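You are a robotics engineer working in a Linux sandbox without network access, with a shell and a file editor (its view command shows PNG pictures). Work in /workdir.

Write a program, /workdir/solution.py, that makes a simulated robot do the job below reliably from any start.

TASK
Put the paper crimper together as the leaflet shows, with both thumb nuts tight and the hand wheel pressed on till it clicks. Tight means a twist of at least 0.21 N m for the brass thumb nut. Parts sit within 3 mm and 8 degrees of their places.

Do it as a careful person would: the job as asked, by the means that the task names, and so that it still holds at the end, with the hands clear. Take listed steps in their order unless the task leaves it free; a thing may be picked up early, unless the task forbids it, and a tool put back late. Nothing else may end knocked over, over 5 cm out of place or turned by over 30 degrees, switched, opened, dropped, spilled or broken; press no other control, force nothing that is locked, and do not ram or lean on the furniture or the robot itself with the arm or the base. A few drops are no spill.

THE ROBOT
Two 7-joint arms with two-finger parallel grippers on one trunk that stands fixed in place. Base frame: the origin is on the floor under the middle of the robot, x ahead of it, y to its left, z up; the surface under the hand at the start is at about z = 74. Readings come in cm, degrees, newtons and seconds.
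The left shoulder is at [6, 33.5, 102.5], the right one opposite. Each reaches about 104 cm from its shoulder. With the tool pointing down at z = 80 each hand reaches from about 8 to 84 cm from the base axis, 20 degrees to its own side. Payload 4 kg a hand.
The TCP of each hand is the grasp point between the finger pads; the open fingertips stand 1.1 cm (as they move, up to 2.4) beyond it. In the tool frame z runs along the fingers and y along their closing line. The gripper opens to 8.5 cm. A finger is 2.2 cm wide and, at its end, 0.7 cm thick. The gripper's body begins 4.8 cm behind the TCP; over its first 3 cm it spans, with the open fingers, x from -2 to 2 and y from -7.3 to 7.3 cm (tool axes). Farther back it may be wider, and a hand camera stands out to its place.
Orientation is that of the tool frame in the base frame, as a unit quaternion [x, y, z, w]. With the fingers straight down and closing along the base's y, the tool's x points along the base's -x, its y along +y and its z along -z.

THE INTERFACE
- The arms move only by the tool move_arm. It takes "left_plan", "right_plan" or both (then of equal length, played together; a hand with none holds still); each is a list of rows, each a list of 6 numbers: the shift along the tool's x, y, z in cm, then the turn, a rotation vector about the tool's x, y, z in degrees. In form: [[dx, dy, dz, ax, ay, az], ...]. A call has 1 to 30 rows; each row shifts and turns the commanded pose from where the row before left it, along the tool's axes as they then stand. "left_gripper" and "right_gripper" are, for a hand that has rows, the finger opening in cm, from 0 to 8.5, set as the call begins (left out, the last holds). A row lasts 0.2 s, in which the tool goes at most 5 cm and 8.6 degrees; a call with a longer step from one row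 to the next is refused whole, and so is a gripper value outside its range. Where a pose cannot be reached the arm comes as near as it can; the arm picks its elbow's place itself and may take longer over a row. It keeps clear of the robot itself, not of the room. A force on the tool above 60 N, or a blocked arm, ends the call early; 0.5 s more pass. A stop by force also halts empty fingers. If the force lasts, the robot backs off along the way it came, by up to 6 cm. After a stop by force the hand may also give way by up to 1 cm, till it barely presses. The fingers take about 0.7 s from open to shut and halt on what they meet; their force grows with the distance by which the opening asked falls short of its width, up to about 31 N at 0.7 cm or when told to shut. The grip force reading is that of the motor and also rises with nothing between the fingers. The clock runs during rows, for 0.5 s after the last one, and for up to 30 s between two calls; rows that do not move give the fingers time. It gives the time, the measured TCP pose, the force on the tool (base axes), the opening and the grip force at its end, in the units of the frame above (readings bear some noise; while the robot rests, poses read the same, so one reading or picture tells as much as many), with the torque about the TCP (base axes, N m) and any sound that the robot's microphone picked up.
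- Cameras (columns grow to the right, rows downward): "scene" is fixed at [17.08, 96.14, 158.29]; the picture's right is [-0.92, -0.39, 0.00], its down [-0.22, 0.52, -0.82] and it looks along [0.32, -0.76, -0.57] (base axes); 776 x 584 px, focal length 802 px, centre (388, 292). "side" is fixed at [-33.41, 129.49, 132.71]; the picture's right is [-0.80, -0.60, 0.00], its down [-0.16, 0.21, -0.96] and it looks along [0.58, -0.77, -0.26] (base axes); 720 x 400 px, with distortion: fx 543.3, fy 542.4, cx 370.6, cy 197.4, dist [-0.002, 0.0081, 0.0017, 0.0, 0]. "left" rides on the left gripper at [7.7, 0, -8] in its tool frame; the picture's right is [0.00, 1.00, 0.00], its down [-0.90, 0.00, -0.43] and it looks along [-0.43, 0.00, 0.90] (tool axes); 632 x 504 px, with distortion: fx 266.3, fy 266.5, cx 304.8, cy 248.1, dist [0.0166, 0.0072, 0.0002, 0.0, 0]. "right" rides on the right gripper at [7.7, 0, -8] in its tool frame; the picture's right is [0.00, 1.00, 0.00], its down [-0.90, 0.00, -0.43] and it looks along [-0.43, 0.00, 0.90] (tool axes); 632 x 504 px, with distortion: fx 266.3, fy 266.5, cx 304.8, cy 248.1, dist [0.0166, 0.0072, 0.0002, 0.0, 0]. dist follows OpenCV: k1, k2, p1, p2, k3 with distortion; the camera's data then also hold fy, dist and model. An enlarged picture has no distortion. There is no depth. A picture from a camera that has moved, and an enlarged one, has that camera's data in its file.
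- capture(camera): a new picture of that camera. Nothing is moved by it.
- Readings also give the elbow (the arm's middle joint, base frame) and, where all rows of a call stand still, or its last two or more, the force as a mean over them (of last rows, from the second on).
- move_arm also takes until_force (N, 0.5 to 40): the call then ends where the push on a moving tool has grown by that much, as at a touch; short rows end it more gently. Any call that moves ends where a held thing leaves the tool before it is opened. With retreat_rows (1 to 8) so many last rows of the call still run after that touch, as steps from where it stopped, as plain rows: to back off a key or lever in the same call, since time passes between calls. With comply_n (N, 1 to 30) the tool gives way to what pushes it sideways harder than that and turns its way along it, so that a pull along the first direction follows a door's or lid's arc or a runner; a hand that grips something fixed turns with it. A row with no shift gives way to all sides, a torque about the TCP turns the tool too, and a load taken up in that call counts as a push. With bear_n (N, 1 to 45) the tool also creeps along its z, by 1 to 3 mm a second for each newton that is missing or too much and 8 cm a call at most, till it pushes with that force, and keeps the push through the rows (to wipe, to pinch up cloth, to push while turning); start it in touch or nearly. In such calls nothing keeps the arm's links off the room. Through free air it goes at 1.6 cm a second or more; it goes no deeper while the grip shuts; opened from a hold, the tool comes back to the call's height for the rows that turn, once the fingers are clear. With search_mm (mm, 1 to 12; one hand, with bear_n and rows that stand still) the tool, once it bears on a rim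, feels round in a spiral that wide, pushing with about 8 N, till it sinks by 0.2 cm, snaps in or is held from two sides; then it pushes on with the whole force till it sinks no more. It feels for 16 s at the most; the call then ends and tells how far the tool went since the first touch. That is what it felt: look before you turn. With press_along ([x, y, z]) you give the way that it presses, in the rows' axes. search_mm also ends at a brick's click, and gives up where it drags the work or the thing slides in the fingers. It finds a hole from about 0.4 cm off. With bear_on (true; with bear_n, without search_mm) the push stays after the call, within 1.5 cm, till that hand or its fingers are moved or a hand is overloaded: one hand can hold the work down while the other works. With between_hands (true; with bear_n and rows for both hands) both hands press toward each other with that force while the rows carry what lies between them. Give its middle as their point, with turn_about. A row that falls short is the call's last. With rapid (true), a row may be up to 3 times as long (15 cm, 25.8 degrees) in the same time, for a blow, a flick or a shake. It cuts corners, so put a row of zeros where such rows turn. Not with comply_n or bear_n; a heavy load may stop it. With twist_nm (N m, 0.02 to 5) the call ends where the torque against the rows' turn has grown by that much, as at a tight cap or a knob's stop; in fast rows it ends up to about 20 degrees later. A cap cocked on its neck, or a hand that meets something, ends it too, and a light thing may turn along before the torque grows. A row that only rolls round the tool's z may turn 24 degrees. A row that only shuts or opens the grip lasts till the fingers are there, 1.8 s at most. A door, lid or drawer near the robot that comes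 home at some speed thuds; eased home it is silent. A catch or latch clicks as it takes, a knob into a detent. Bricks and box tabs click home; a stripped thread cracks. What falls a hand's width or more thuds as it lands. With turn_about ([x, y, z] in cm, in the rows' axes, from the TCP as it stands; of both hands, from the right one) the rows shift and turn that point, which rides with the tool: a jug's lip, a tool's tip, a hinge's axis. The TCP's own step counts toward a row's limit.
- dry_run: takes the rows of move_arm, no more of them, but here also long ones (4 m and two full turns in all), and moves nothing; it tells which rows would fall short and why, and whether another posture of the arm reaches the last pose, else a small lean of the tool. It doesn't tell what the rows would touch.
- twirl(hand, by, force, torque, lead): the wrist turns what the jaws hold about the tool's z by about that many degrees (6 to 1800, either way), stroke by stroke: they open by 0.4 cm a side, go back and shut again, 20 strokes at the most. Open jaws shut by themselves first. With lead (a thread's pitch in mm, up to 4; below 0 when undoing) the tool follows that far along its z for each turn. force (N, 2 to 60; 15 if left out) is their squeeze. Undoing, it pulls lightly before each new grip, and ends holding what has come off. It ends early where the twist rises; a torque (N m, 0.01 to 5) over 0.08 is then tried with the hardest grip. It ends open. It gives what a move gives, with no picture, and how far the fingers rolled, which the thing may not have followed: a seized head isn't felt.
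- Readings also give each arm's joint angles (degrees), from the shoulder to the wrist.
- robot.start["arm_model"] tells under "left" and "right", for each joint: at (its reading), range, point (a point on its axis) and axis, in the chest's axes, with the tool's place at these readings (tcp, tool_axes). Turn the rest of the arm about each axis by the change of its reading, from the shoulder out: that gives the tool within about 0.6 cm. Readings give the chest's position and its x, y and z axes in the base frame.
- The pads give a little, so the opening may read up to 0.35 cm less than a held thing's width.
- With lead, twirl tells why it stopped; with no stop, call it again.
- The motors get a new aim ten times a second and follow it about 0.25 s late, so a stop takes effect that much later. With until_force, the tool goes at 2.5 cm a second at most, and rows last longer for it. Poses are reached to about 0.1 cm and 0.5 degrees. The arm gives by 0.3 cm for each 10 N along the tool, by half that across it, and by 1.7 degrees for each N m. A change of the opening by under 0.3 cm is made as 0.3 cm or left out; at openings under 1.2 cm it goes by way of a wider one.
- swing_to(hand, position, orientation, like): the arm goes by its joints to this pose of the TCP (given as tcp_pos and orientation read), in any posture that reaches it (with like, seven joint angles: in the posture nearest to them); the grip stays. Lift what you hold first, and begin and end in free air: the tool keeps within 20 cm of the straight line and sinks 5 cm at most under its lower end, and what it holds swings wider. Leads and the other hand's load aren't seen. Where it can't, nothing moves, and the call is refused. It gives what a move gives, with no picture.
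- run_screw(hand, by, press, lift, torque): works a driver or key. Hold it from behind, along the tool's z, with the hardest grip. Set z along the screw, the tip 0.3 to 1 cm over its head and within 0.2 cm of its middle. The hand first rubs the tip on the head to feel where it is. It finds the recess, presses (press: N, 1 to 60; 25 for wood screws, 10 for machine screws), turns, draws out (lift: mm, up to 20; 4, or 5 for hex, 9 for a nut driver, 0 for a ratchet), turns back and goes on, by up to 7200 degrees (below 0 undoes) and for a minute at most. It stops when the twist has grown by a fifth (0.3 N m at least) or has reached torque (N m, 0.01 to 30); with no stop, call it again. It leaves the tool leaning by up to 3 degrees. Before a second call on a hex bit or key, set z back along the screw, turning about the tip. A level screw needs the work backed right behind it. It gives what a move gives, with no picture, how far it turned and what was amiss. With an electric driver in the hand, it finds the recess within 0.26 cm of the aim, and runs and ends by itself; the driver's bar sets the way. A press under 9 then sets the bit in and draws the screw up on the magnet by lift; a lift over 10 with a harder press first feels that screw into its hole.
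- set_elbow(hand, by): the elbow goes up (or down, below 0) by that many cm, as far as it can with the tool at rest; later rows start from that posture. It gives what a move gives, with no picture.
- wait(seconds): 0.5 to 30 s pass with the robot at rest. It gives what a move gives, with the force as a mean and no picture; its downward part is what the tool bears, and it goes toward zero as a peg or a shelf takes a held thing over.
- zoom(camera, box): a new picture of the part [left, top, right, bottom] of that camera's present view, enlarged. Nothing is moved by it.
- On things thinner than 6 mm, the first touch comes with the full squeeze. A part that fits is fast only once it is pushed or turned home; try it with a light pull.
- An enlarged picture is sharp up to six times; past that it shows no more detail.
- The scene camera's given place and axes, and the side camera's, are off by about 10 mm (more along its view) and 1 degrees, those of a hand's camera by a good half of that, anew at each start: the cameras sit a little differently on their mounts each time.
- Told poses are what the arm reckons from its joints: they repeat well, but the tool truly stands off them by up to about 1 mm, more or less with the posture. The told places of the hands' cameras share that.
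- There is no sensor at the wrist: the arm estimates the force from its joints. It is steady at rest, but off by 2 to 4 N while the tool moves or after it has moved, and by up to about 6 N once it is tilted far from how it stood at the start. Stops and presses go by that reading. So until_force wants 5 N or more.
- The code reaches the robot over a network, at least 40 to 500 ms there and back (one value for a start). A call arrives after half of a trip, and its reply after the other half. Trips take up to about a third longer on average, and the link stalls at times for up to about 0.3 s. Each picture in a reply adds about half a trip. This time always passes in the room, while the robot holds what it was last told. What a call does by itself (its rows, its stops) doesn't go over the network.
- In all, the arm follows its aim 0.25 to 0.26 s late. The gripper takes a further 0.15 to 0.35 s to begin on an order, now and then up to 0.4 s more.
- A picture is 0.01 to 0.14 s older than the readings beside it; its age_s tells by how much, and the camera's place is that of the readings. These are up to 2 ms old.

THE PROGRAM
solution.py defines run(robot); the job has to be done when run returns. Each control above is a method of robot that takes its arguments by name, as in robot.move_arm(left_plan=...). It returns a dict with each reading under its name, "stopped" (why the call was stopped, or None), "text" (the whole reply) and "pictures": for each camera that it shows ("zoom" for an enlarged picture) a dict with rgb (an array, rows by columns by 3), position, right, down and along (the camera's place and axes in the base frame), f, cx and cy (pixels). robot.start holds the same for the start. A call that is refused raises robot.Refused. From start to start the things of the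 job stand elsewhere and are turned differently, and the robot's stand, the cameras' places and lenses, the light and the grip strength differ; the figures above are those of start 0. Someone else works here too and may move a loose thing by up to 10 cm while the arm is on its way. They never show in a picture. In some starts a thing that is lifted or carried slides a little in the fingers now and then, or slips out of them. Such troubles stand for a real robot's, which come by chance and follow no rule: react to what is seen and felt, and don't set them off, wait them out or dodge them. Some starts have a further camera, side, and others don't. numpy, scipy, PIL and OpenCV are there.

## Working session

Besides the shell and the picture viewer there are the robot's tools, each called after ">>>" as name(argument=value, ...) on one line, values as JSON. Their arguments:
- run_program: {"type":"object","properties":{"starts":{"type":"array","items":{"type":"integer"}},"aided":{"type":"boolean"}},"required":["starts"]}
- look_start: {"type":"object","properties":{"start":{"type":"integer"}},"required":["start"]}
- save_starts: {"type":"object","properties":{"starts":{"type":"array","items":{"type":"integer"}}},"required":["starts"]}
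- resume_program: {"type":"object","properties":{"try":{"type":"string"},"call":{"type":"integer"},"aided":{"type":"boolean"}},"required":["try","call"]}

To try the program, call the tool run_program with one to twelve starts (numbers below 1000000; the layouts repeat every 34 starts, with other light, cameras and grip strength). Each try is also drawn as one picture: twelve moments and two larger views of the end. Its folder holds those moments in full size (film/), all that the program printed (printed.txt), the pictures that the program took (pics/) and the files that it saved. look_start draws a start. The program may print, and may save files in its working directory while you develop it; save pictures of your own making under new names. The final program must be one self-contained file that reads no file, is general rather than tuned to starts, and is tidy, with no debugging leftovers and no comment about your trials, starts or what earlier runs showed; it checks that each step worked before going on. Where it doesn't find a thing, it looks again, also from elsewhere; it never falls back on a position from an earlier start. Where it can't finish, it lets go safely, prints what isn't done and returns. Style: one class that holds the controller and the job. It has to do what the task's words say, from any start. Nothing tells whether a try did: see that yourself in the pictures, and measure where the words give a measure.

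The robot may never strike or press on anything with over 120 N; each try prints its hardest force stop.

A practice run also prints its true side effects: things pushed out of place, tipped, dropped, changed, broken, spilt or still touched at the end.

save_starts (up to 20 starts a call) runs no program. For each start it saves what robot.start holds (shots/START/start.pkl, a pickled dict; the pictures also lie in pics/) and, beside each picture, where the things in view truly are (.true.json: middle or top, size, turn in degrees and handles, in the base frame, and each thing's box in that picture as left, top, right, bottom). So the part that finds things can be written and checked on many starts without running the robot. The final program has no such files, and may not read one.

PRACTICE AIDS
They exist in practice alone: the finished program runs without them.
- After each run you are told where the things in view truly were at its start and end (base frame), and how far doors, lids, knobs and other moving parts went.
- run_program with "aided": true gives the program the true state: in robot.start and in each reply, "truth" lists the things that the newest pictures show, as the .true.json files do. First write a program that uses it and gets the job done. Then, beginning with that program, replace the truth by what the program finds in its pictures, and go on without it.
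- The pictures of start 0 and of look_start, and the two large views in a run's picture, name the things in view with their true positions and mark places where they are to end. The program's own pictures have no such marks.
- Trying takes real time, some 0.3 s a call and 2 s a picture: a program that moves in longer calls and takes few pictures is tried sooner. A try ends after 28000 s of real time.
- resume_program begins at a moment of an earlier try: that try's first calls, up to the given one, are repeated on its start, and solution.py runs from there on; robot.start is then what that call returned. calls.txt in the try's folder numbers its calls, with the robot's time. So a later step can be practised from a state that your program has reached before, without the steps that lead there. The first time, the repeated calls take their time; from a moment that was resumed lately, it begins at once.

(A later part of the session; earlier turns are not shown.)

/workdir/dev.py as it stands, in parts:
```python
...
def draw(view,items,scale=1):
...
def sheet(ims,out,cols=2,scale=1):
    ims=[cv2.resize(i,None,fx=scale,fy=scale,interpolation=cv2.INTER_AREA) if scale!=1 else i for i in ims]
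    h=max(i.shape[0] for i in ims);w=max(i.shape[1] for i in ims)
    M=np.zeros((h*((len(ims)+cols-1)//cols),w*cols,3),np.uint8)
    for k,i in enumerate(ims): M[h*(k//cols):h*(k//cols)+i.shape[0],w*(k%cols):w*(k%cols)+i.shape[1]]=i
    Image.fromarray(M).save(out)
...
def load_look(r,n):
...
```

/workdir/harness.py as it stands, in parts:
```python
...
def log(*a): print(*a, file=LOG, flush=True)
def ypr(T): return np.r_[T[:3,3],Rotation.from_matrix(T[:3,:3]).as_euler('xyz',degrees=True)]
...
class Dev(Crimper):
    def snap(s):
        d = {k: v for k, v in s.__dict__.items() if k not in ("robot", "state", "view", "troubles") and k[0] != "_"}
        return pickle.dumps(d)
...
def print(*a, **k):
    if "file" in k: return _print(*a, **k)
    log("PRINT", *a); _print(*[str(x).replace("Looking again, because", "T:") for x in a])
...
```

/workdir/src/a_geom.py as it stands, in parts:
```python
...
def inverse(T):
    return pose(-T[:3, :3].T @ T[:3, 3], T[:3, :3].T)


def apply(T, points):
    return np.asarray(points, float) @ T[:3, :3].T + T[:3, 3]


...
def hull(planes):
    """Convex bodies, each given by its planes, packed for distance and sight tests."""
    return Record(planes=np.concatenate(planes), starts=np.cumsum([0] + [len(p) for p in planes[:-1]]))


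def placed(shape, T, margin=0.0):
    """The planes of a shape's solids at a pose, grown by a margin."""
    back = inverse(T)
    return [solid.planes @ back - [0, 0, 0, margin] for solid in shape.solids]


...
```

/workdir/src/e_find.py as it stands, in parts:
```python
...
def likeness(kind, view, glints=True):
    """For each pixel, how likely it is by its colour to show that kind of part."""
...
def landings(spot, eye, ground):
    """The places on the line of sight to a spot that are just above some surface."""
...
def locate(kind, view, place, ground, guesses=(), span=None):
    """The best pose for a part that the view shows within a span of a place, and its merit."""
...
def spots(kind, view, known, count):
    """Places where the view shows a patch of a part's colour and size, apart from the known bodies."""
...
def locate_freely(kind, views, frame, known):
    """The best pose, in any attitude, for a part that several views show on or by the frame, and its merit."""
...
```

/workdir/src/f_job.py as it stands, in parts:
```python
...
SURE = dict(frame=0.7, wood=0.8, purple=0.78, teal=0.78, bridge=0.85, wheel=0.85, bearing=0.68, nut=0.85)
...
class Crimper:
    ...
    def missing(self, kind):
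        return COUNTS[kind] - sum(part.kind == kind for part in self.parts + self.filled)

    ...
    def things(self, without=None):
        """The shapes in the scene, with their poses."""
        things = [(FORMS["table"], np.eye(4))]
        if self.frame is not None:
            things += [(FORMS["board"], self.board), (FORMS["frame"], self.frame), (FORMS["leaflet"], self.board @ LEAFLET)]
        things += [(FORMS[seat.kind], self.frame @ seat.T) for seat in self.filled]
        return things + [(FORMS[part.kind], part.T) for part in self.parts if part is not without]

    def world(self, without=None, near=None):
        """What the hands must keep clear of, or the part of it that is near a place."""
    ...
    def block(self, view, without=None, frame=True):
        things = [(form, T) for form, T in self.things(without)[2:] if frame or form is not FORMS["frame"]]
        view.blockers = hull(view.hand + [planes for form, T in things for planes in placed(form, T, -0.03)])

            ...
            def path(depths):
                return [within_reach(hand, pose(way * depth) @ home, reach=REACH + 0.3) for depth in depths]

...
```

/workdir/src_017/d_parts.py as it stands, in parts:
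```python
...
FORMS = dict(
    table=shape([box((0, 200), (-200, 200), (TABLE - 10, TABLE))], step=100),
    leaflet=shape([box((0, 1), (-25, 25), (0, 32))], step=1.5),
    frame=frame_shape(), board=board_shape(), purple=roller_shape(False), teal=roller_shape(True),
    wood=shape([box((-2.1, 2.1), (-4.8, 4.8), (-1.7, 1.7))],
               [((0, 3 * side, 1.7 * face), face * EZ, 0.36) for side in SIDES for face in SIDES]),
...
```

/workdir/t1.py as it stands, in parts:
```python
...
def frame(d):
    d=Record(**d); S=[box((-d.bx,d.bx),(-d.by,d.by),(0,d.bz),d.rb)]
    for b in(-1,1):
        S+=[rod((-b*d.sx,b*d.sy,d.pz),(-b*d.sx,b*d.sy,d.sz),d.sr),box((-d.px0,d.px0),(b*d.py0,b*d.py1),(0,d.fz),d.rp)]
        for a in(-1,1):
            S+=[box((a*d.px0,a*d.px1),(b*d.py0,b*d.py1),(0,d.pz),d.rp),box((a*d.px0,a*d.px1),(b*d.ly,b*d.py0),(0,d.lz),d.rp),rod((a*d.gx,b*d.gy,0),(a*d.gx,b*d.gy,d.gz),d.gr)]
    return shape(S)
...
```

View /workdir/v/a.png

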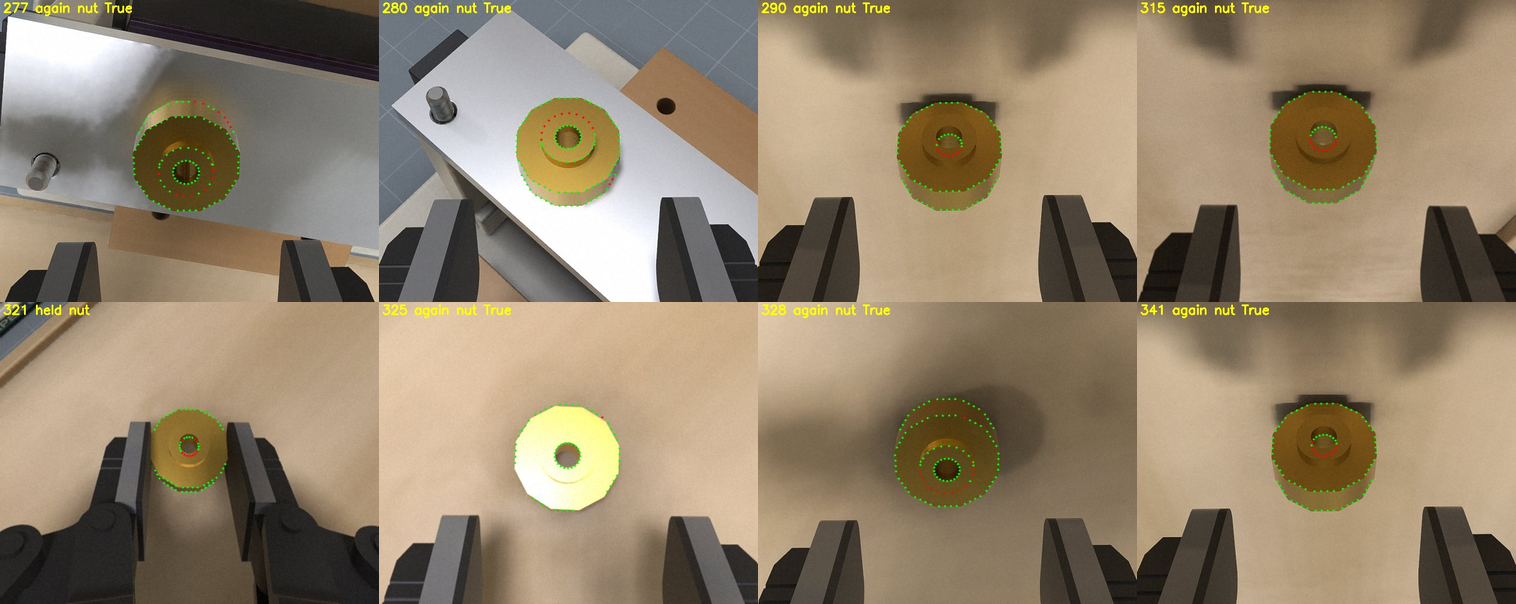

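```bash
cd /workdir; python3 - <<'E'
import pickle,glob
t=pickle.load(open(sorted(glob.glob('runs/018_start36/truth_*'))[-1],'rb')); print(type(t)); print(t[0] if isinstance(t,list) else t)
E
cat > t18.py <<'E'
from dev import *
import re
def truth_at(d,n,kind,F):
    out={}
    for f in sorted(glob.glob(d+'/truth_*.pkl')):
        if n-9<=int(f[-8:-4])<=n:
            t=pickle.load(open(f,'rb'))
            for o in (t['things'] if isinstance(t,dict) else t):
                if kind in o['name']:
                    p=apply(inverse(F),o['centre'])
                    if (np.abs(p[:2])<17).all(): out[tuple(np.round(p,1).tolist())]=(round(o['yaw']),o.get('tilt'))
    return out
def events(run):
    for d in sorted(glob.glob(f'runs/{run}*')):
        last=None
        for m in re.finditer(r'#(\d+) search_frame (\w+) (.*)',open(d+'/log.txt').read()):
            n=int(m[1]); snap=pickle.loads(pickle.load(open(f'{d}/look_{n:04d}.pkl','rb'))[0])
            tr=truth_at(d,n,m[2],snap['frame'])
            tr={k:v for k,v in tr.items() if all(np.linalg.norm(s.T[:3,3]-k)>0.5 for s in snap['filled'])}
            key=[np.round(k).tolist() for k in tr]
            if key!=last or not key: yield d,n,m[2],m[3],tr
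            last=key
if __name__=='__main__':
    for d,n,kind,res,tr in events(sys.argv[1]): print(d[5:],n,kind,res,'TRUE',tr)
E
python3 t18.py 018
```

```text
<class 'list'>
{'name': 'wooden feed block', 'centre': [65.0, 8.5, 78.0], 'size': [9.6, 4.2, 3.4], 'yaw': 90.0, 'tilt': 0, 'foot_top_z': [76.3, 79.7]}
018_start34 205 bearing [[8.5, -13.7, 1.0, -174.3, -88.7, 111.0]] 9s TRUE {(8.2, -13.6, 1.1): (27, 90)}
018_start35 129 bearing [[2.7, 4.5, 5.3, -136.4, -0.3, -90.3]] 9s TRUE {(2.9, 4.3, 5.4): (-180, 136)}
018_start36 45 wood [] 6s TRUE {}
018_start36 139 bearing [[0.3, 14.0, 0.8, 0.4, 1.4, -179.9]] 7s TRUE {(0.4, 14.0, 1.0): (-90, 0)}
018_start36 200 teal [] 6s TRUE {(10.5, -16.6, 1.5): (180, 90)}
018_start36 253 bearing [] 1s TRUE {}
018_start36 343 bridge [] 6s TRUE {(2.6, 1.8, 8.3): (114, 22)}
018_start37 133 bearing [[-1.5, 15.0, 1.2, 57.0, -89.4, 55.4]] 8s TRUE {(-1.4, 15.0, 1.1): (-158, 90)}
018_start37 200 teal [[-3.0, -3.4, 6.4, -10.3, -78.3, -9.5]] 6s TRUE {(-3.3, -4.4, 6.3): (156, 88)}
018_start37 252 bearing [[-1.5, 15.0, 1.2, -132.2, 89.7, -20.1]] 7s TRUE {(-7.7, 12.6, 1.0): (-1, 0), (-1.4, 15.1, 1.1): (-159, 90)}
018_start37 296 bearing [[5.4, 11.6, 1.1, -66.8, 87.8, 27.6]] 9s TRUE {(5.5, 11.6, 1.1): (-174, 90)}
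018_start37 357 bridge [] 6s TRUE {(15.7, 1.6, 0.4): (122, 0)}
018_start37 408 nut [] 1s TRUE {}
018_start37 650 wheel [] 8s TRUE {(-0.0, -15.9, 0.9): (77, 180)}
018_start38 47 wood [] 0s TRUE {}
018_start38 90 wood [] 4s TRUE {}
018_start38 246 bearing [] 7s TRUE {}
018_start38 270 bearing [] 8s TRUE {}
018_start38 293 bearing [] 7s TRUE {}
018_start38 317 bearing [] 8s TRUE {}
018_start39 69 wood [] 6s TRUE {}
018_start39 121 purple [] 0s TRUE {}
018_start39 155 purple [] 0s TRUE {}
018_start39 189 purple [] 0s TRUE {}
018_start39 223 purple [] 0s TRUE {}
018_start40 52 wood [] 6s TRUE {}
018_start40 151 bearing [[-0.6, 14.4, 0.8, 179.7, -0.2, -15.6]] 7s TRUE {(2.4, -15.1, 1.0): (56, 0), (-0.6, 14.4, 1.0): (-105, 0)}
018_start40 266 nut [[-0.2, 3.0, 10.3, 0.0, 0.0, -77.8]] 9s TRUE {(-0.2, 3.1, 10.7): (57, 180)}
018_start41 60 wood [] 5s TRUE {}
018_start41 111 wood [[11.9, -0.3, 2.0, 144.1, 89.6, -35.4]] 6s TRUE {(11.7, -0.1, 2.1): (-89, 90)}
018_start41 219 purple [] 0s TRUE {}
018_start41 257 purple [] 0s TRUE {}
018_start41 307 bearing [] 0s TRUE {}
018_start41 385 bearing [] 1s TRUE {}
018_start41 425 bearing [] 7s TRUE {}
018_start41 444 bearing [] 7s TRUE {}
018_start41 467 bearing [] 7s TRUE {}
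018_start41 491 bearing [] 7s TRUE {}
018_start42 67 wood [] 6s TRUE {}
018_start42 121 wood [] 6s TRUE {}
018_start42 213 bearing [[1.5, 2.9, 5.3, 161.0, -22.1, -139.3]] 9s TRUE {(1.6, 2.9, 5.3): (123, 150), (-10.7, 12.9, 0.5): (-110, 16)}
018_start42 305 bearing [[2.4, 3.0, 4.4, 91.9, -33.5, 89.1]] 7s TRUE {(2.2, 2.9, 4.9): (90, 141)}
018_start43 141 bearing [] 8s TRUE {}
018_start43 190 teal [[5.2, -9.2, 4.6, 156.3, -20.4, -150.4]] 6s TRUE {(5.4, -10.1, 4.1): (-166, 112)}
018_start43 243 bearing [[-2.2, 13.6, 1.0, -32.6, -88.5, 177.4]] 8s TRUE {(-2.4, 13.5, 1.1): (-126, 90)}
018_start43 294 bearing [] 9s TRUE {}
018_start43 313 bearing [] 7s TRUE {}
018_start43 367 bearing [] 8s TRUE {}
018_start43 421 bridge [[5.9, 3.1, 5.5, 0.4, -9.1, 173.1]] 5s TRUE {(5.8, 3.2, 5.2): (-98, 0)}
018_start44 60 wood [[3.8, -2.2, 4.1, -179.8, 40.5, -157.2]] 6s TRUE {(3.9, -2.2, 4.1): (113, 41)}
```

```bash
cd /workdir; export OMP_NUM_THREADS=1 OPENBLAS_NUM_THREADS=1; cat >> t18.py <<'E'
def views3(d,n):
    ns=[int(f[-8:-4]) for f in sorted(glob.glob(d+'/look_*.pkl'))]; i=ns.index(n); out=[load_look(d,k) for k in ns[i-2:i+1]]
    return out[-1][0],[o[2] for o in out]
E
cat > t19.py <<'E'
from t18 import *
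ims=[]
for d,n,kind in [('runs/018_start36',343,'bridge'),('runs/018_start43',421,'bridge')]:
    job,views=views3(d,n); known=job.world(near=job.frame[:3,3]).bodies
    T,s=locate_freely(kind,views,job.frame,known); print(ypr(inverse(job.frame)@T),s)
    ims+=[draw(v,[(FORMS[kind],T,v.blockers)]) for v in views]+[np.dstack([likeness(kind,v)*255]*3).astype(np.uint8) for v in views]
sheet(ims,'v/a.png',3,0.6)
E
python3 t19.py; grep -v "^  #" runs/018_start39/log.txt | sed -n '/dev drop purple/,$p' | head -12 | cut -c1-200
```

```text
[ 2.266  1.907  8.246 25.327 13.097 28.725] 0.2879157018611371
[  5.899   3.112   5.496   0.364  -9.056 173.127] 0.991119516492082
PRINT Looking again, because dev drop purple 27/32 at [ 0.  0. 16.]
#113 inspect purple roller short 2.63 sure 0.32 frame [ 0.05 -0.02  0.08  0.03 -0.05 -0.25]
#121 search_frame purple [] 0s
survey ('left', array([0.01, 0.02]), 0, 32) {'purple': 1, 'teal': 1, 'bridge': 1, 'wheel': 1, 'bearing': 3, 'nut': 2}
survey ('right', array([0.01, 0.02]), 1, 32) {'purple': 1, 'teal': 1, 'bridge': 1, 'wheel': 1, 'bearing': 3, 'nut': 2}
survey ('right', (5, -22), 0) {'purple': 1, 'bridge': 1, 'bearing': 3}
survey ('left', (5, 22), 0) {'purple': 1}
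survey ('left', (-12, 12), -50) {'purple': 1}
survey ('right', (-12, -12), 50) {'purple': 1}
survey ('right', (10, -34), -60) {'purple': 1}
survey ('left', (10, 34), 60) {}
  found [('purple', [20.6, 3.8, 0.6, 0.0, 0.0, -4.0], False)]
```

View /workdir/v/a.png

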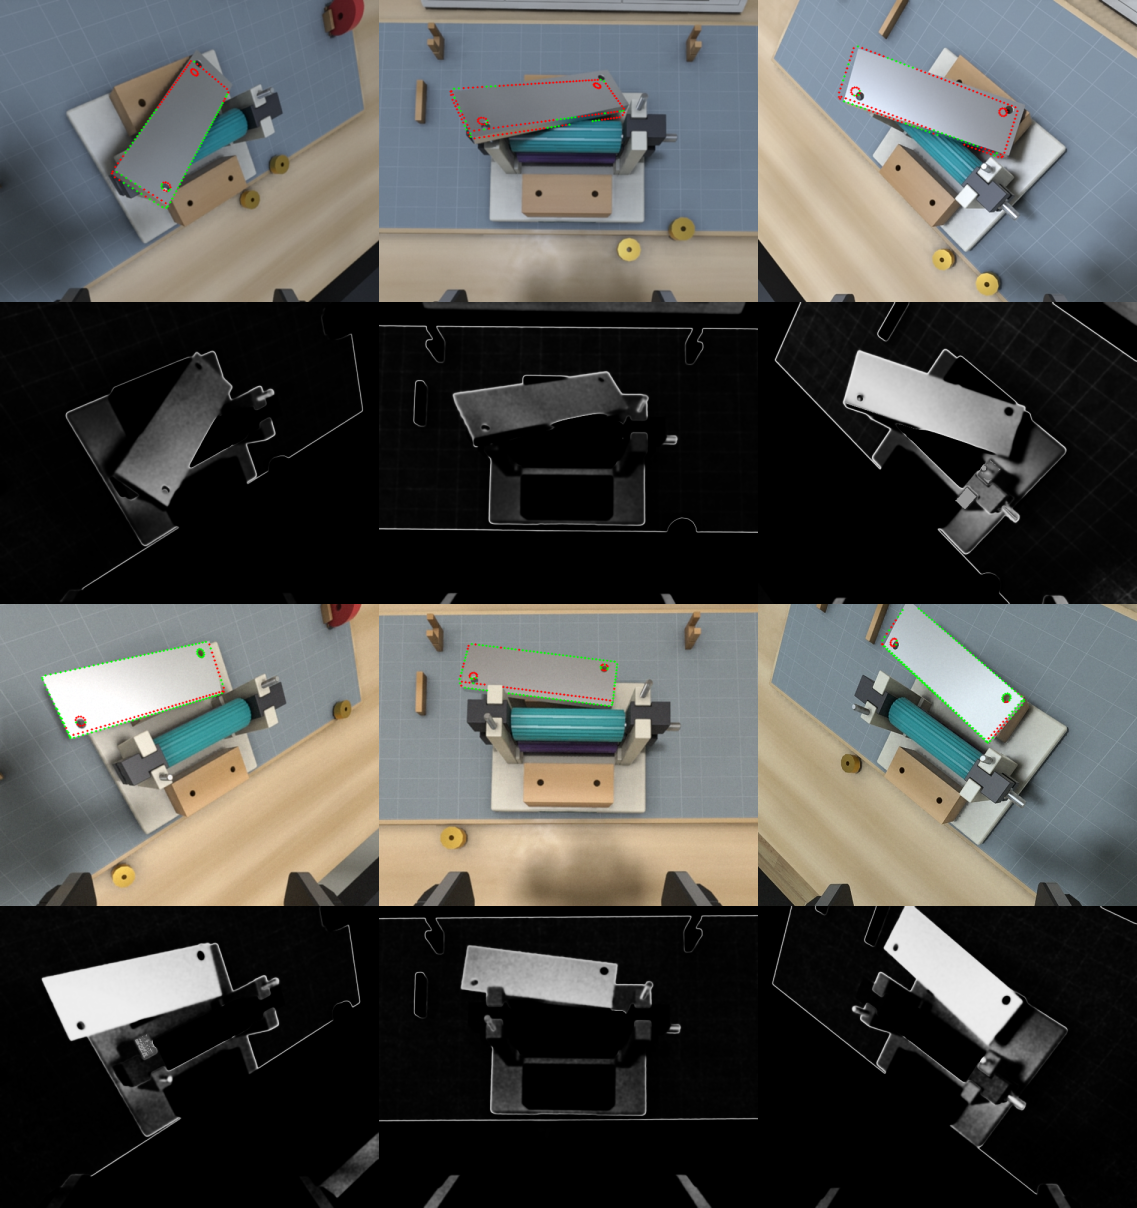

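```bash
cd /workdir; export OMP_NUM_THREADS=1 OPENBLAS_NUM_THREADS=1; for s in 41 43 35; do grep -v "^  #" runs/018_start$s/log.txt | grep -B3 -A0 -E "PRINT.*(within reach)" | grep -E "found|PRINT" | cut -c1-200 | uniq | head -8; done; grep -h "look_again.*False" runs/018*/log.txt | cut -c1-100; cat > t20.py <<'E'
from t18 import *
# sureness of every survey candidate, against the truth
import dev
from multiprocessing import Pool
def one(a):
    d,n=a; job,hand,view=load_look(d,n); out=[]
    tr=[]
    for f in sorted(glob.glob(d+'/truth_*.pkl')):
        if abs(int(f[-8:-4])-n)<=0: tr+=pickle.load(open(f,'rb'))
    job.parts=[]; job.block(view)
    for kind in ('bearing','nut','wood'):
        if not job.missing(kind): continue
        known=[(form,T) for form,T in job.things() if form is FORMS[kind]]
        masked=hull(view.hand+[p for form,T in known for p in placed(form,T,0.5)])
        for spot in spots(kind,view,masked,job.missing(kind)+2):
            ground=job.world(near=spot)
            T,s=max((locate(kind,view,p,ground,[]) for p in landings(spot,view.camera[:3,3],ground)),key=lambda r:r[1])
            e=min([np.linalg.norm(T[:3,3]-o['centre']) for o in tr if kind in o['name']]+[9])
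            out.append((d[5:],n,kind,round(s,2),round(e,1),np.round(apply(inverse(job.frame),T[:3,3]),1).tolist()))
    return out
jobs=[]
for s in (38,41,43,37,40):
    d=f'runs/018_start{s}'; ns=sorted(int(os.path.basename(x)[3:7]) for x in glob.glob(d+'/ov_*_survey.jpg')); jobs+=[(d,n) for n in ns[2:26:1]]
with Pool(2) as p: R=sum(p.map(one,jobs),[])
pickle.dump(R,open('/tmp/cand.pkl','wb'))
for kind in ('bearing','nut','wood'):
    t=np.array([r[3] for r in R if r[2]==kind and r[4]<0.8]); print(kind,'true',len(t),np.percentile(t,[0,2,5,10,25,50]))
    print('  false',sorted([(r[3],r[4],r[5]) for r in R if r[2]==kind and r[4]>=0.8 and r[3]>SURE[kind]-0.05],reverse=True)[:28])
E
time timeout 570 python3 t20.py
```

```text
  found [('wood', [11.9, -0.3, 2.0, 144.1, 89.6, -35.4], False)]
PRINT Looking again, because no rear wooden block is found within reach
  found [('wood', [11.8, -0.3, 2.1, 127.3, 89.6, -52.3], False)]
PRINT Looking again, because no rear wooden block is found within reach
  found []
PRINT Looking again, because no upper left bearing block is found within reach
PRINT Looking again, because no upper right bearing block is found within reach
  found [('bearing', [2.4, 0.1, 2.5, -68.8, 90.0, 110.8], False)]
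PRINT Looking again, because no upper right bearing block is found within reach
  found [('bearing', [-2.5, 2.5, 3.3, 96.3, 72.6, 95.8], False)]
PRINT Looking again, because no upper right bearing block is found within reach
PRINT Looking again, because no upper left bearing block is found within reach
  found [('bearing', [2.6, 4.4, 5.3, -138.6, -0.6, -91.2], False)]
PRINT Looking again, because no upper left bearing block is found within reach
  found [('bearing', [2.6, 4.4, 5.3, -138.7, -0.9, -91.1], False)]
PRINT Looking again, because no upper left bearing block is found within reach
  found [('bearing', [2.6, 4.4, 5.3, -138.6, -0.8, -91.2], False)]
PRINT Looking again, because no upper left bearing block is found within reach
  found [('bearing', [2.6, 4.5, 5.3, -41.2, 0.5, 88.8], False)]
#65 look_again wood False [46.43 -1.49 75.72 -0.01  0.   -0.01] moved [0. 0. 0. 0. 0. 0.]
#73 look_again wood False [46.75 -6.87 75.69 -0.03  0.04 -2.19] moved [0. 0. 0. 0. 0. 0.]
bearing true 110 [0.65  0.747 0.855 0.93  0.982 1.04 ]
  false [(np.float64(0.85), np.float64(7.8), [2.5, 0.3, 2.5]), (np.float64(0.82), np.float64(7.7), [2.4, -0.2, 3.2]), (np.float64(0.79), 9, [9.1, -0.9, 1.3]), (np.float64(0.77), np.float64(7.9), [2.4, 0.2, 2.5]), (np.float64(0.76), 9, [2.4, 0.8, 2.4]), (np.float64(0.76), np.float64(1.0), [-17.8, -1.1, 1.0]), (np.float64(0.75), np.float64(7.7), [2.5, -0.2, 3.3]), (np.float64(0.73), np.float64(7.7), [-7.9, 24.7, 1.1]), (np.float64(0.73), np.float64(6.0), [2.4, 1.9, 3.6]), (np.float64(0.71), np.float64(5.7), [-2.5, 2.5, 3.3]), (np.float64(0.7), np.float64(7.4), [2.4, -0.4, 3.2]), (np.float64(0.7), np.float64(6.1), [2.4, 1.8, 3.8]), (np.float64(0.7), np.float64(5.6), [-2.5, 2.5, 3.5]), (np.float64(0.68), 9, [9.0, -0.7, 1.1]), (np.float64(0.67), 9, [9.0,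 -2.1, 1.1]), (np.float64(0.67), 9, [6.9, 14.4, 1.1]), (np.float64(0.66), 9, [-2.4, -2.9, 3.8]), (np.float64(0.66), np.float64(7.1), [2.4, -0.8, 3.2]), (np.float64(0.65), 9, [13.8, 30.5, 1.8]), (np.float64(0.64), 9, [13.7, 27.8, 2.0]), (np.float64(0.64), 9, [9.1, -5.5, 1.4]), (np.float64(0.64), 9, [5.7, -33.7, 1.1]), (np.float64(0.64), np.float64(5.2), [2.5, 2.9, 3.6]), (np.float64(0.64), np.float64(4.3), [-1.9, -3.7, 5.9])]
nut true 102 [0.5   0.96  1.03  1.061 1.152 1.18 ]
  false []
wood true 35 [0.59  0.597 0.838 0.964 1.035 1.07 ]
  false [(np.float64(1.12), np.float64(2.3), [5.6, -1.4, 6.1]), (np.float64(1.01), np.float64(1.7), [5.3, -0.4, 3.0]), (np.float64(0.97), np.float64(1.7), [5.3, 1.1, 3.0])]
real	4m44.252s
user	8m19.943s
sys	0m11.425s
```

```bash
cd /workdir && ls && wc -l src/*.py && cat src/a_geom.py src/b_vision.py
```

```text
build.py
cal008.pkl
dev.py
ed.py
exp1.py
exp2.py
exp3.py
harness.py
lib0.py
mont.py
o1.txt
o2.txt
pics
runs
shots
solution.py
src
src_012
src_017
start0
t1.py
t10.py
t11.py
t12.py
t13.py
t14.py
t15.py
t16.py
t17.py
t18.py
t19.py
t2.py
t20.py
t3.py
t4.py
t5.py
t6.py
t7.py
t8.py
t9.py
v
  175 src/a_geom.py
  119 src/b_vision.py
  136 src/c_robot.py
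  147 src/d_parts.py
  233 src/e_find.py
  657 src/f_job.py
 1467 total
from functools import cache
from itertools import product
from types import SimpleNamespace as Record

import cv2
import numpy as np
from scipy.ndimage import gaussian_filter, map_coordinates
from scipy.optimize import least_squares
from scipy.spatial import ConvexHull
from scipy.spatial.transform import Rotation

EX, EY, EZ = np.eye(3)


# ---------------------------------------------------------------- poses (4 x 4, cm)

def pose(position=(0, 0, 0), rotation=np.eye(3)):
    T = np.eye(4)
    T[:3, :3], T[:3, 3] = rotation, position
    return T


def shift(x=0.0, y=0.0, z=0.0):
    return pose((x, y, z))


def turn(axis, degrees):
    return pose(rotation=Rotation.from_rotvec(np.radians(degrees) * np.asarray(axis, float)).as_matrix())


def inverse(T):
    return pose(-T[:3, :3].T @ T[:3, 3], T[:3, :3].T)


def apply(T, points):
    return np.asarray(points, float) @ T[:3, :3].T + T[:3, 3]


def nudged(T, twist):
    """T shifted by twist[:3] and turned about its own origin by twist[3:] (radians), in the outer axes."""
    return pose(T[:3, 3] + twist[:3], Rotation.from_rotvec(twist[3:]).as_matrix() @ T[:3, :3])


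def offset(A, B):
    """The twist that nudges A onto B."""
    return np.r_[B[:3, 3] - A[:3, 3], Rotation.from_matrix(B[:3, :3] @ A[:3, :3].T).as_rotvec()]


def gap(A, B):
    """Distance (cm) and angle (degrees) between two poses."""
    twist = offset(A, B)
    return np.linalg.norm(twist[:3]), np.degrees(np.linalg.norm(twist[3:]))


def unit(v):
    return v / np.maximum(np.linalg.norm(v, axis=-1, keepdims=True), 1e-12)


def dot(a, b):
    return (a * b).sum(-1)


# ---------------------------------------------------------------- shapes

def box(xs, ys, zs, rounding=0.0):
    low, high = np.sort(np.array([xs, ys, zs], float), axis=1).T
    return Record(kind="box", low=low, high=high, rounding=rounding,
                  planes=np.r_[np.c_[np.eye(3), -high], np.c_[-np.eye(3), low]])


def rod(start, end, radius, sides=0):
    """A cylinder, or a prism with that many sides and its corners at the radius."""
    start, end = np.array(start, float), np.array(end, float)
    axis = unit(end - start)
    u = unit(np.cross(axis, EZ if abs(axis[2]) < 0.9 else EY))
    v = np.cross(axis, u)
    n = sides or 12
    angles = np.arange(n) * 2 * np.pi / n
    normals = np.outer(np.cos(angles), u) + np.outer(np.sin(angles), v)
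    planes = np.r_[np.c_[normals, -normals @ start - radius * np.cos(np.pi / n)],
                   [[*axis, -axis @ end], [*-axis, axis @ start]]]
    return Record(kind="rod", start=start, end=end, axis=axis, u=u, v=v, radius=radius, sides=sides,
                  normals=normals, planes=planes)


def hull(planes):
    """Convex bodies, each given by its planes, packed for distance and sight tests."""
    return Record(planes=np.concatenate(planes), starts=np.cumsum([0] + [len(p) for p in planes[:-1]]))


def placed(shape, T, margin=0.0):
    """The planes of a shape's solids at a pose, grown by a margin."""
    back = inverse(T)
    return [solid.planes @ back - [0, 0, 0, margin] for solid in shape.solids]


def distance(bodies, points):
    """How far each point is outside the nearest body; below zero inside it."""
    heights = points @ bodies.planes[:, :3].T + bodies.planes[:, 3]
    return np.maximum.reduceat(heights, bodies.starts, axis=-1).min(-1)


def clearance(body, poses, world):
    """For each pose of a body, the room that is left between it and the world."""
    turns, places = poses[:, :3, :3], poses[:, None, :3, 3]
    room = distance(world.bodies, body.points @ turns.transpose(0, 2, 1) + places).min(1)
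    if len(world.points) and room.max() > 0:
        room = np.minimum(room, distance(body.bodies, (world.points - places) @ turns).min(1))
    return room


def hidden(bodies, points, eye):
    """Whether a body lies between each point and the eye."""
    a = points @ bodies.planes[:, :3].T + bodies.planes[:, 3]
    b = bodies.planes[:, :3] @ eye + bodies.planes[:, 3]
    t = a / np.where(np.abs(a - b) < 1e-9, 1e-9, a - b)
    enter = np.maximum.reduceat(np.where(a > 0, np.where(b > 0, 2, t), 0), bodies.starts, axis=1)
    leave = np.minimum.reduceat(np.where((a <= 0) & (b > 0), t, 1), bodies.starts, axis=1)
    return (enter < leave).any(1)


def line_marks(start, end, a, b, rounding, step):
    """Marks along an edge between two faces: rows of place, tangent, both face normals and rounding."""
    length = np.linalg.norm(end - start)
    n = max(1, round(length / step))
    points = start + np.outer((np.arange(n) + 0.75) / (n + 0.5), end - start)
    return np.c_[points, np.tile(np.r_[(end - start) / length, a, b, rounding], (n, 1))]


def ring_marks(centre, normal, radius, step, hole=False):
    """Marks round the rim of a disc or of a hole."""
    ring = rod(centre, np.add(centre, normal), radius)
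    n = max(12, round(2 * np.pi * radius / step))
    angles = np.arange(n) * 2 * np.pi / n
    out = np.outer(np.cos(angles), ring.u) + np.outer(np.sin(angles), ring.v)
    face = np.tile(ring.axis, (n, 1))
    return np.c_[centre + radius * out, np.cross(face, out), face, face if hole else out, np.zeros(n)]


def solid_marks(solid, step):
    if solid.kind == "box":
        for k in range(3):
            i, j = (k + 1) % 3, (k + 2) % 3
            for si, sj in ((-1, -1), (-1, 1), (1, -1), (1, 1)):
                a, b = si * np.eye(3)[i], sj * np.eye(3)[j]
                start = np.where(a + b > 0, solid.high, solid.low)
                end = np.where(np.eye(3)[k] > 0, solid.high, start)
                yield line_marks(start, end, a, b, solid.rounding, step)
        return
    for centre, normal in ((solid.start, -solid.axis), (solid.end, solid.axis)):
        if not solid.sides:
            yield ring_marks(centre, normal, solid.radius, step)
            continue
        for side in solid.normals:
            middle = centre + side * solid.radius * np.cos(np.pi / solid.sides)
            half = np.cross(normal, side) * solid.radius * np.sin(np.pi / solid.sides)
            yield line_marks(middle - half, middle + half, normal, side, 0, step)
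    for a, b in zip(solid.normals[:solid.sides], np.roll(solid.normals, 1, axis=0)):
        corner = unit(a + b) * solid.radius
        yield line_marks(solid.start + corner, solid.end + corner, a, b, 0, step)


def shape(solids, holes=(), step=0.4):
    """A rigid thing: convex solids, with marks on the edges where its surface folds outward."""
    bodies = hull([solid.planes for solid in solids])
    marks = np.concatenate([m for solid in solids for m in solid_marks(solid, step)])
    P, A, B = marks[:, :3], marks[:, 6:9], marks[:, 9:12]
    marks = marks[(distance(bodies, P + 0.02 * A - 0.05 * B) > 0) & (distance(bodies, P + 0.02 * B - 0.05 * A) > 0)]
    corners = marks[:, :3]
    marks = np.concatenate([marks] + [ring_marks(np.array(c, float), n, r, step / 2, True) for c, n, r in holes])
    core = hull([solid.planes + [0, 0, 0, 0.03 + 0.3 * getattr(solid, "rounding", 0)] for solid in solids])
    flanks = [np.linspace(solid.start, solid.end, 9) + solid.radius * side
              for solid in solids if solid.kind == "rod" and solid.radius > 0.5 for side in solid.normals]
    return Record(solids=solids, marks=marks, corners=corners, skin=np.concatenate([corners] + flanks), core=core, step=step,
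                  radius=np.linalg.norm(corners, axis=1).max())


# ---------------------------------------------------------------- fitting shapes to pictures

def project(view, points):
    local = apply(inverse(view.camera), points)
    return local[..., :2] / np.maximum(local[..., 2:], 1e-3) * view.f + view.centre


def cast(view, pixels, height):
    """Where the rays through pixels meet the level plane at that height."""
    rays = np.c_[(np.atleast_2d(pixels) - view.centre) / view.f, np.ones(len(np.atleast_2d(pixels)))]
    rays = rays @ view.camera[:3, :3].T
    return view.camera[:3, 3] + rays * ((height - view.camera[2, 3]) / np.minimum(rays[:, 2:], -1e-3))


def sample(image, pixels):
    flat = pixels.reshape(len(pixels), -1, 2).astype(np.float32)
    values = cv2.remap(image, flat, None, cv2.INTER_LINEAR, borderMode=cv2.BORDER_REPLICATE)
    return values.reshape(pixels.shape[:-1] + image.shape[2:])


def outline(form, T, view, blockers=None, most=2000):
    """The points of a shape's edges that a view shows, with their outward directions in the picture."""
    eye = apply(inverse(T), view.camera[:3, 3])
    P, tangent, A, B, rounding = np.split(form.marks, [3, 6, 9, 12], axis=1)
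    ray = unit(eye - P)
    facing = np.c_[dot(A, ray), dot(B, ray)]
    rim = facing.min(1) < 0
    across = unit(np.cross(tangent, ray))
    across *= np.sign(dot(across, A + B))[:, None]
    P = P + rounding * (np.where(rim[:, None], across, unit(A + B)) - A - B)
    sharp = (dot(A, B) < 0.5) | (dot(A, B) > 0.999)
    keep = (facing.max(1) > 0.02) & (rim | sharp & (facing.min(1) > 0.06))
    rows = [np.c_[P, tangent, across, rim][keep]]
    for solid in form.solids:
        if solid.kind == "rod" and not solid.sides:
            toward = eye - solid.start - solid.axis * ((eye - solid.start) @ solid.axis)
            c = min(solid.radius / np.linalg.norm(toward), 1.0)
            line = line_marks(solid.start, solid.end, EZ, EZ, 0, form.step)[:, :6]
            for side in (-1, 1):
                out = c * unit(toward) + side * np.sqrt(1 - c * c) * np.cross(solid.axis, unit(toward))
                rows.append(np.c_[line[:, :3] + solid.radius * out, line[:, 3:], np.tile([*out, 1], (len(line), 1))])
    rows = np.concatenate(rows)
    rows = rows[::len(rows) // most + 1]
    rows = rows[~hidden(form.core, rows[:, :3], eye)]
    points = apply(T, rows[:, :3])
    pixels = project(view, points)
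    along = project(view, apply(T, rows[:, :3] + 0.01 * rows[:, 3:6])) - pixels
    outward = project(view, apply(T, rows[:, :3] + 0.01 * rows[:, 6:9])) - pixels
    normals = unit(along[:, ::-1] * [1, -1])
    normals *= np.where(dot(normals, outward) < 0, -1, 1)[:, None]
    depth = (points - view.camera[:3, 3]) @ view.camera[:3, 2]
    keep = ((pixels > 4) & (pixels < np.array(view.rgb.shape[1::-1]) - 5)).all(1) & (depth > 2)
    keep &= np.linalg.norm(along, axis=1) * depth / view.f > 0.0025
    if blockers is not None and keep.any():
        keep[keep] = ~hidden(blockers, points[keep], view.camera[:3, 3])
    return Record(points=points[keep], pixels=pixels[keep], normals=normals[keep], rim=rows[keep, 9] > 0,
                  scale=view.f / depth[keep], share=keep.sum() / max(len(keep), 1))


def match_edges(view, seen, reach):
    """For each outline point, how far along its normal (px) the likeliest edge lies, and how clear that is."""
    span = np.maximum(reach * seen.scale, 2.5)
    stride = max(1.0, span.max() / 16)
    steps = np.arange(-np.ceil(span.max() / stride) - 2, np.ceil(span.max() / stride) + 3) * stride
    sideways = seen.normals[:, ::-1] * [1, -1] * np.clip(0.05 * seen.scale, 0.8, 3)[:, None]
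    grid = (seen.pixels[:, None, None] + steps[None, :, None, None] * seen.normals[:, None, None]
            + np.arange(-2, 3)[None, None, :, None] * sideways[:, None, None])
    profile = sample(view.smooth, grid).mean(2)
    slope = np.linalg.norm(profile[:, 2:] - profile[:, :-2], axis=2)
    left, middle, right = slope[:, :-2], slope[:, 1:-1], slope[:, 2:]
    place = steps[2:-2] + stride * 0.5 * (right - left) / np.maximum(2 * middle - left - right, 1e-6)
    clarity = np.where((middle >= left) & (middle > right), middle / (middle + 0.05), 0)
    merit = clarity ** 2 * np.exp(-0.5 * (place / (0.7 * span[:, None])) ** 2)
    best = (np.arange(len(merit)), merit.argmax(1))
    return np.where(merit[best] > 0, place[best], 0), np.where(merit[best] > 0, clarity[best], 0), span


def edge_equations(form, T, view, reach):
    """Weighted equations (cm) that pull a shape's outline onto a picture's edges: rows of place, pull, miss and agreement."""
    seen = outline(form, T, view, view.blockers)
    if len(seen.points) < 6:
        return np.zeros((0, 8))
    miss, clarity, span = match_edges(view, seen, reach)
    local = apply(inverse(view.camera), seen.points)
    pull = np.c_[seen.normals, -dot(seen.normals, local[:, :2]) / local[:, 2]] @ view.camera[:3, :3].T
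    weight = clarity * np.where(seen.rim, 1, 0.7) / np.sqrt(1 + (miss / (0.35 * span)) ** 2)
    weight /= np.maximum(0.03, 0.25 * span / seen.scale)
    close = np.abs(miss) < np.maximum(1.2, 0.05 * seen.scale)
    return np.c_[seen.points, pull * weight[:, None], miss / seen.scale * weight, close * np.minimum(1, clarity / 0.5)]


def stiffness(sigmas):
    """Weights of a prior, from its spreads along three axes (cm) and about them (degrees)."""
    return np.diag(1 / (np.array(sigmas, float) * np.repeat([1, np.pi / 180], 3)) ** 2)


def fit(form, T, views, sigmas, reach, axes=np.eye(3)):
    """Refine a pose on the edges in some pictures. Gives it with the share of its edges that they bear out."""
    spin = np.kron(np.eye(2), axes)
    prior, guess = spin @ stiffness(sigmas) @ spin.T, T
    for width in np.r_[np.geomspace(reach, min(reach, 0.08), 7), 0.06, 0.06]:
        rows = np.concatenate([edge_equations(form, T, view, width) for view in views])
        if not len(rows):
            return T, 0.0
        J = np.c_[rows[:, 3:6], np.cross(rows[:, :3] - T[:3, 3], rows[:, 3:6])]
        damping = stiffness([width] * 3 + [40 * width] * 3)
        T = nudged(T, np.linalg.solve(prior + damping + J.T @ J, prior @ offset(T, guess) + J.T @ rows[:, 6]))
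    return T, float(rows[:, 7].mean())


def make_view(picture, correction=np.eye(4)):
    axes = Rotation.from_matrix(np.array([picture["right"], picture["down"], picture["along"]]).T).as_matrix()
    told, rgb = pose(picture["position"], axes), np.asarray(picture["rgb"], np.float32)
    logs = np.log(cv2.GaussianBlur(rgb, (0, 0), 1.5) + 4)
    return Record(told=told, camera=told @ correction, f=picture["f"], centre=np.array([picture["cx"], picture["cy"]]) - 0.5,
                  rgb=rgb, smooth=cv2.GaussianBlur(np.sqrt(rgb / 255), (0, 0), 0.8),
                  tint=logs[..., [0, 2, 1]] - logs[..., 1:2] * np.float32([1, 1, 0]))
```

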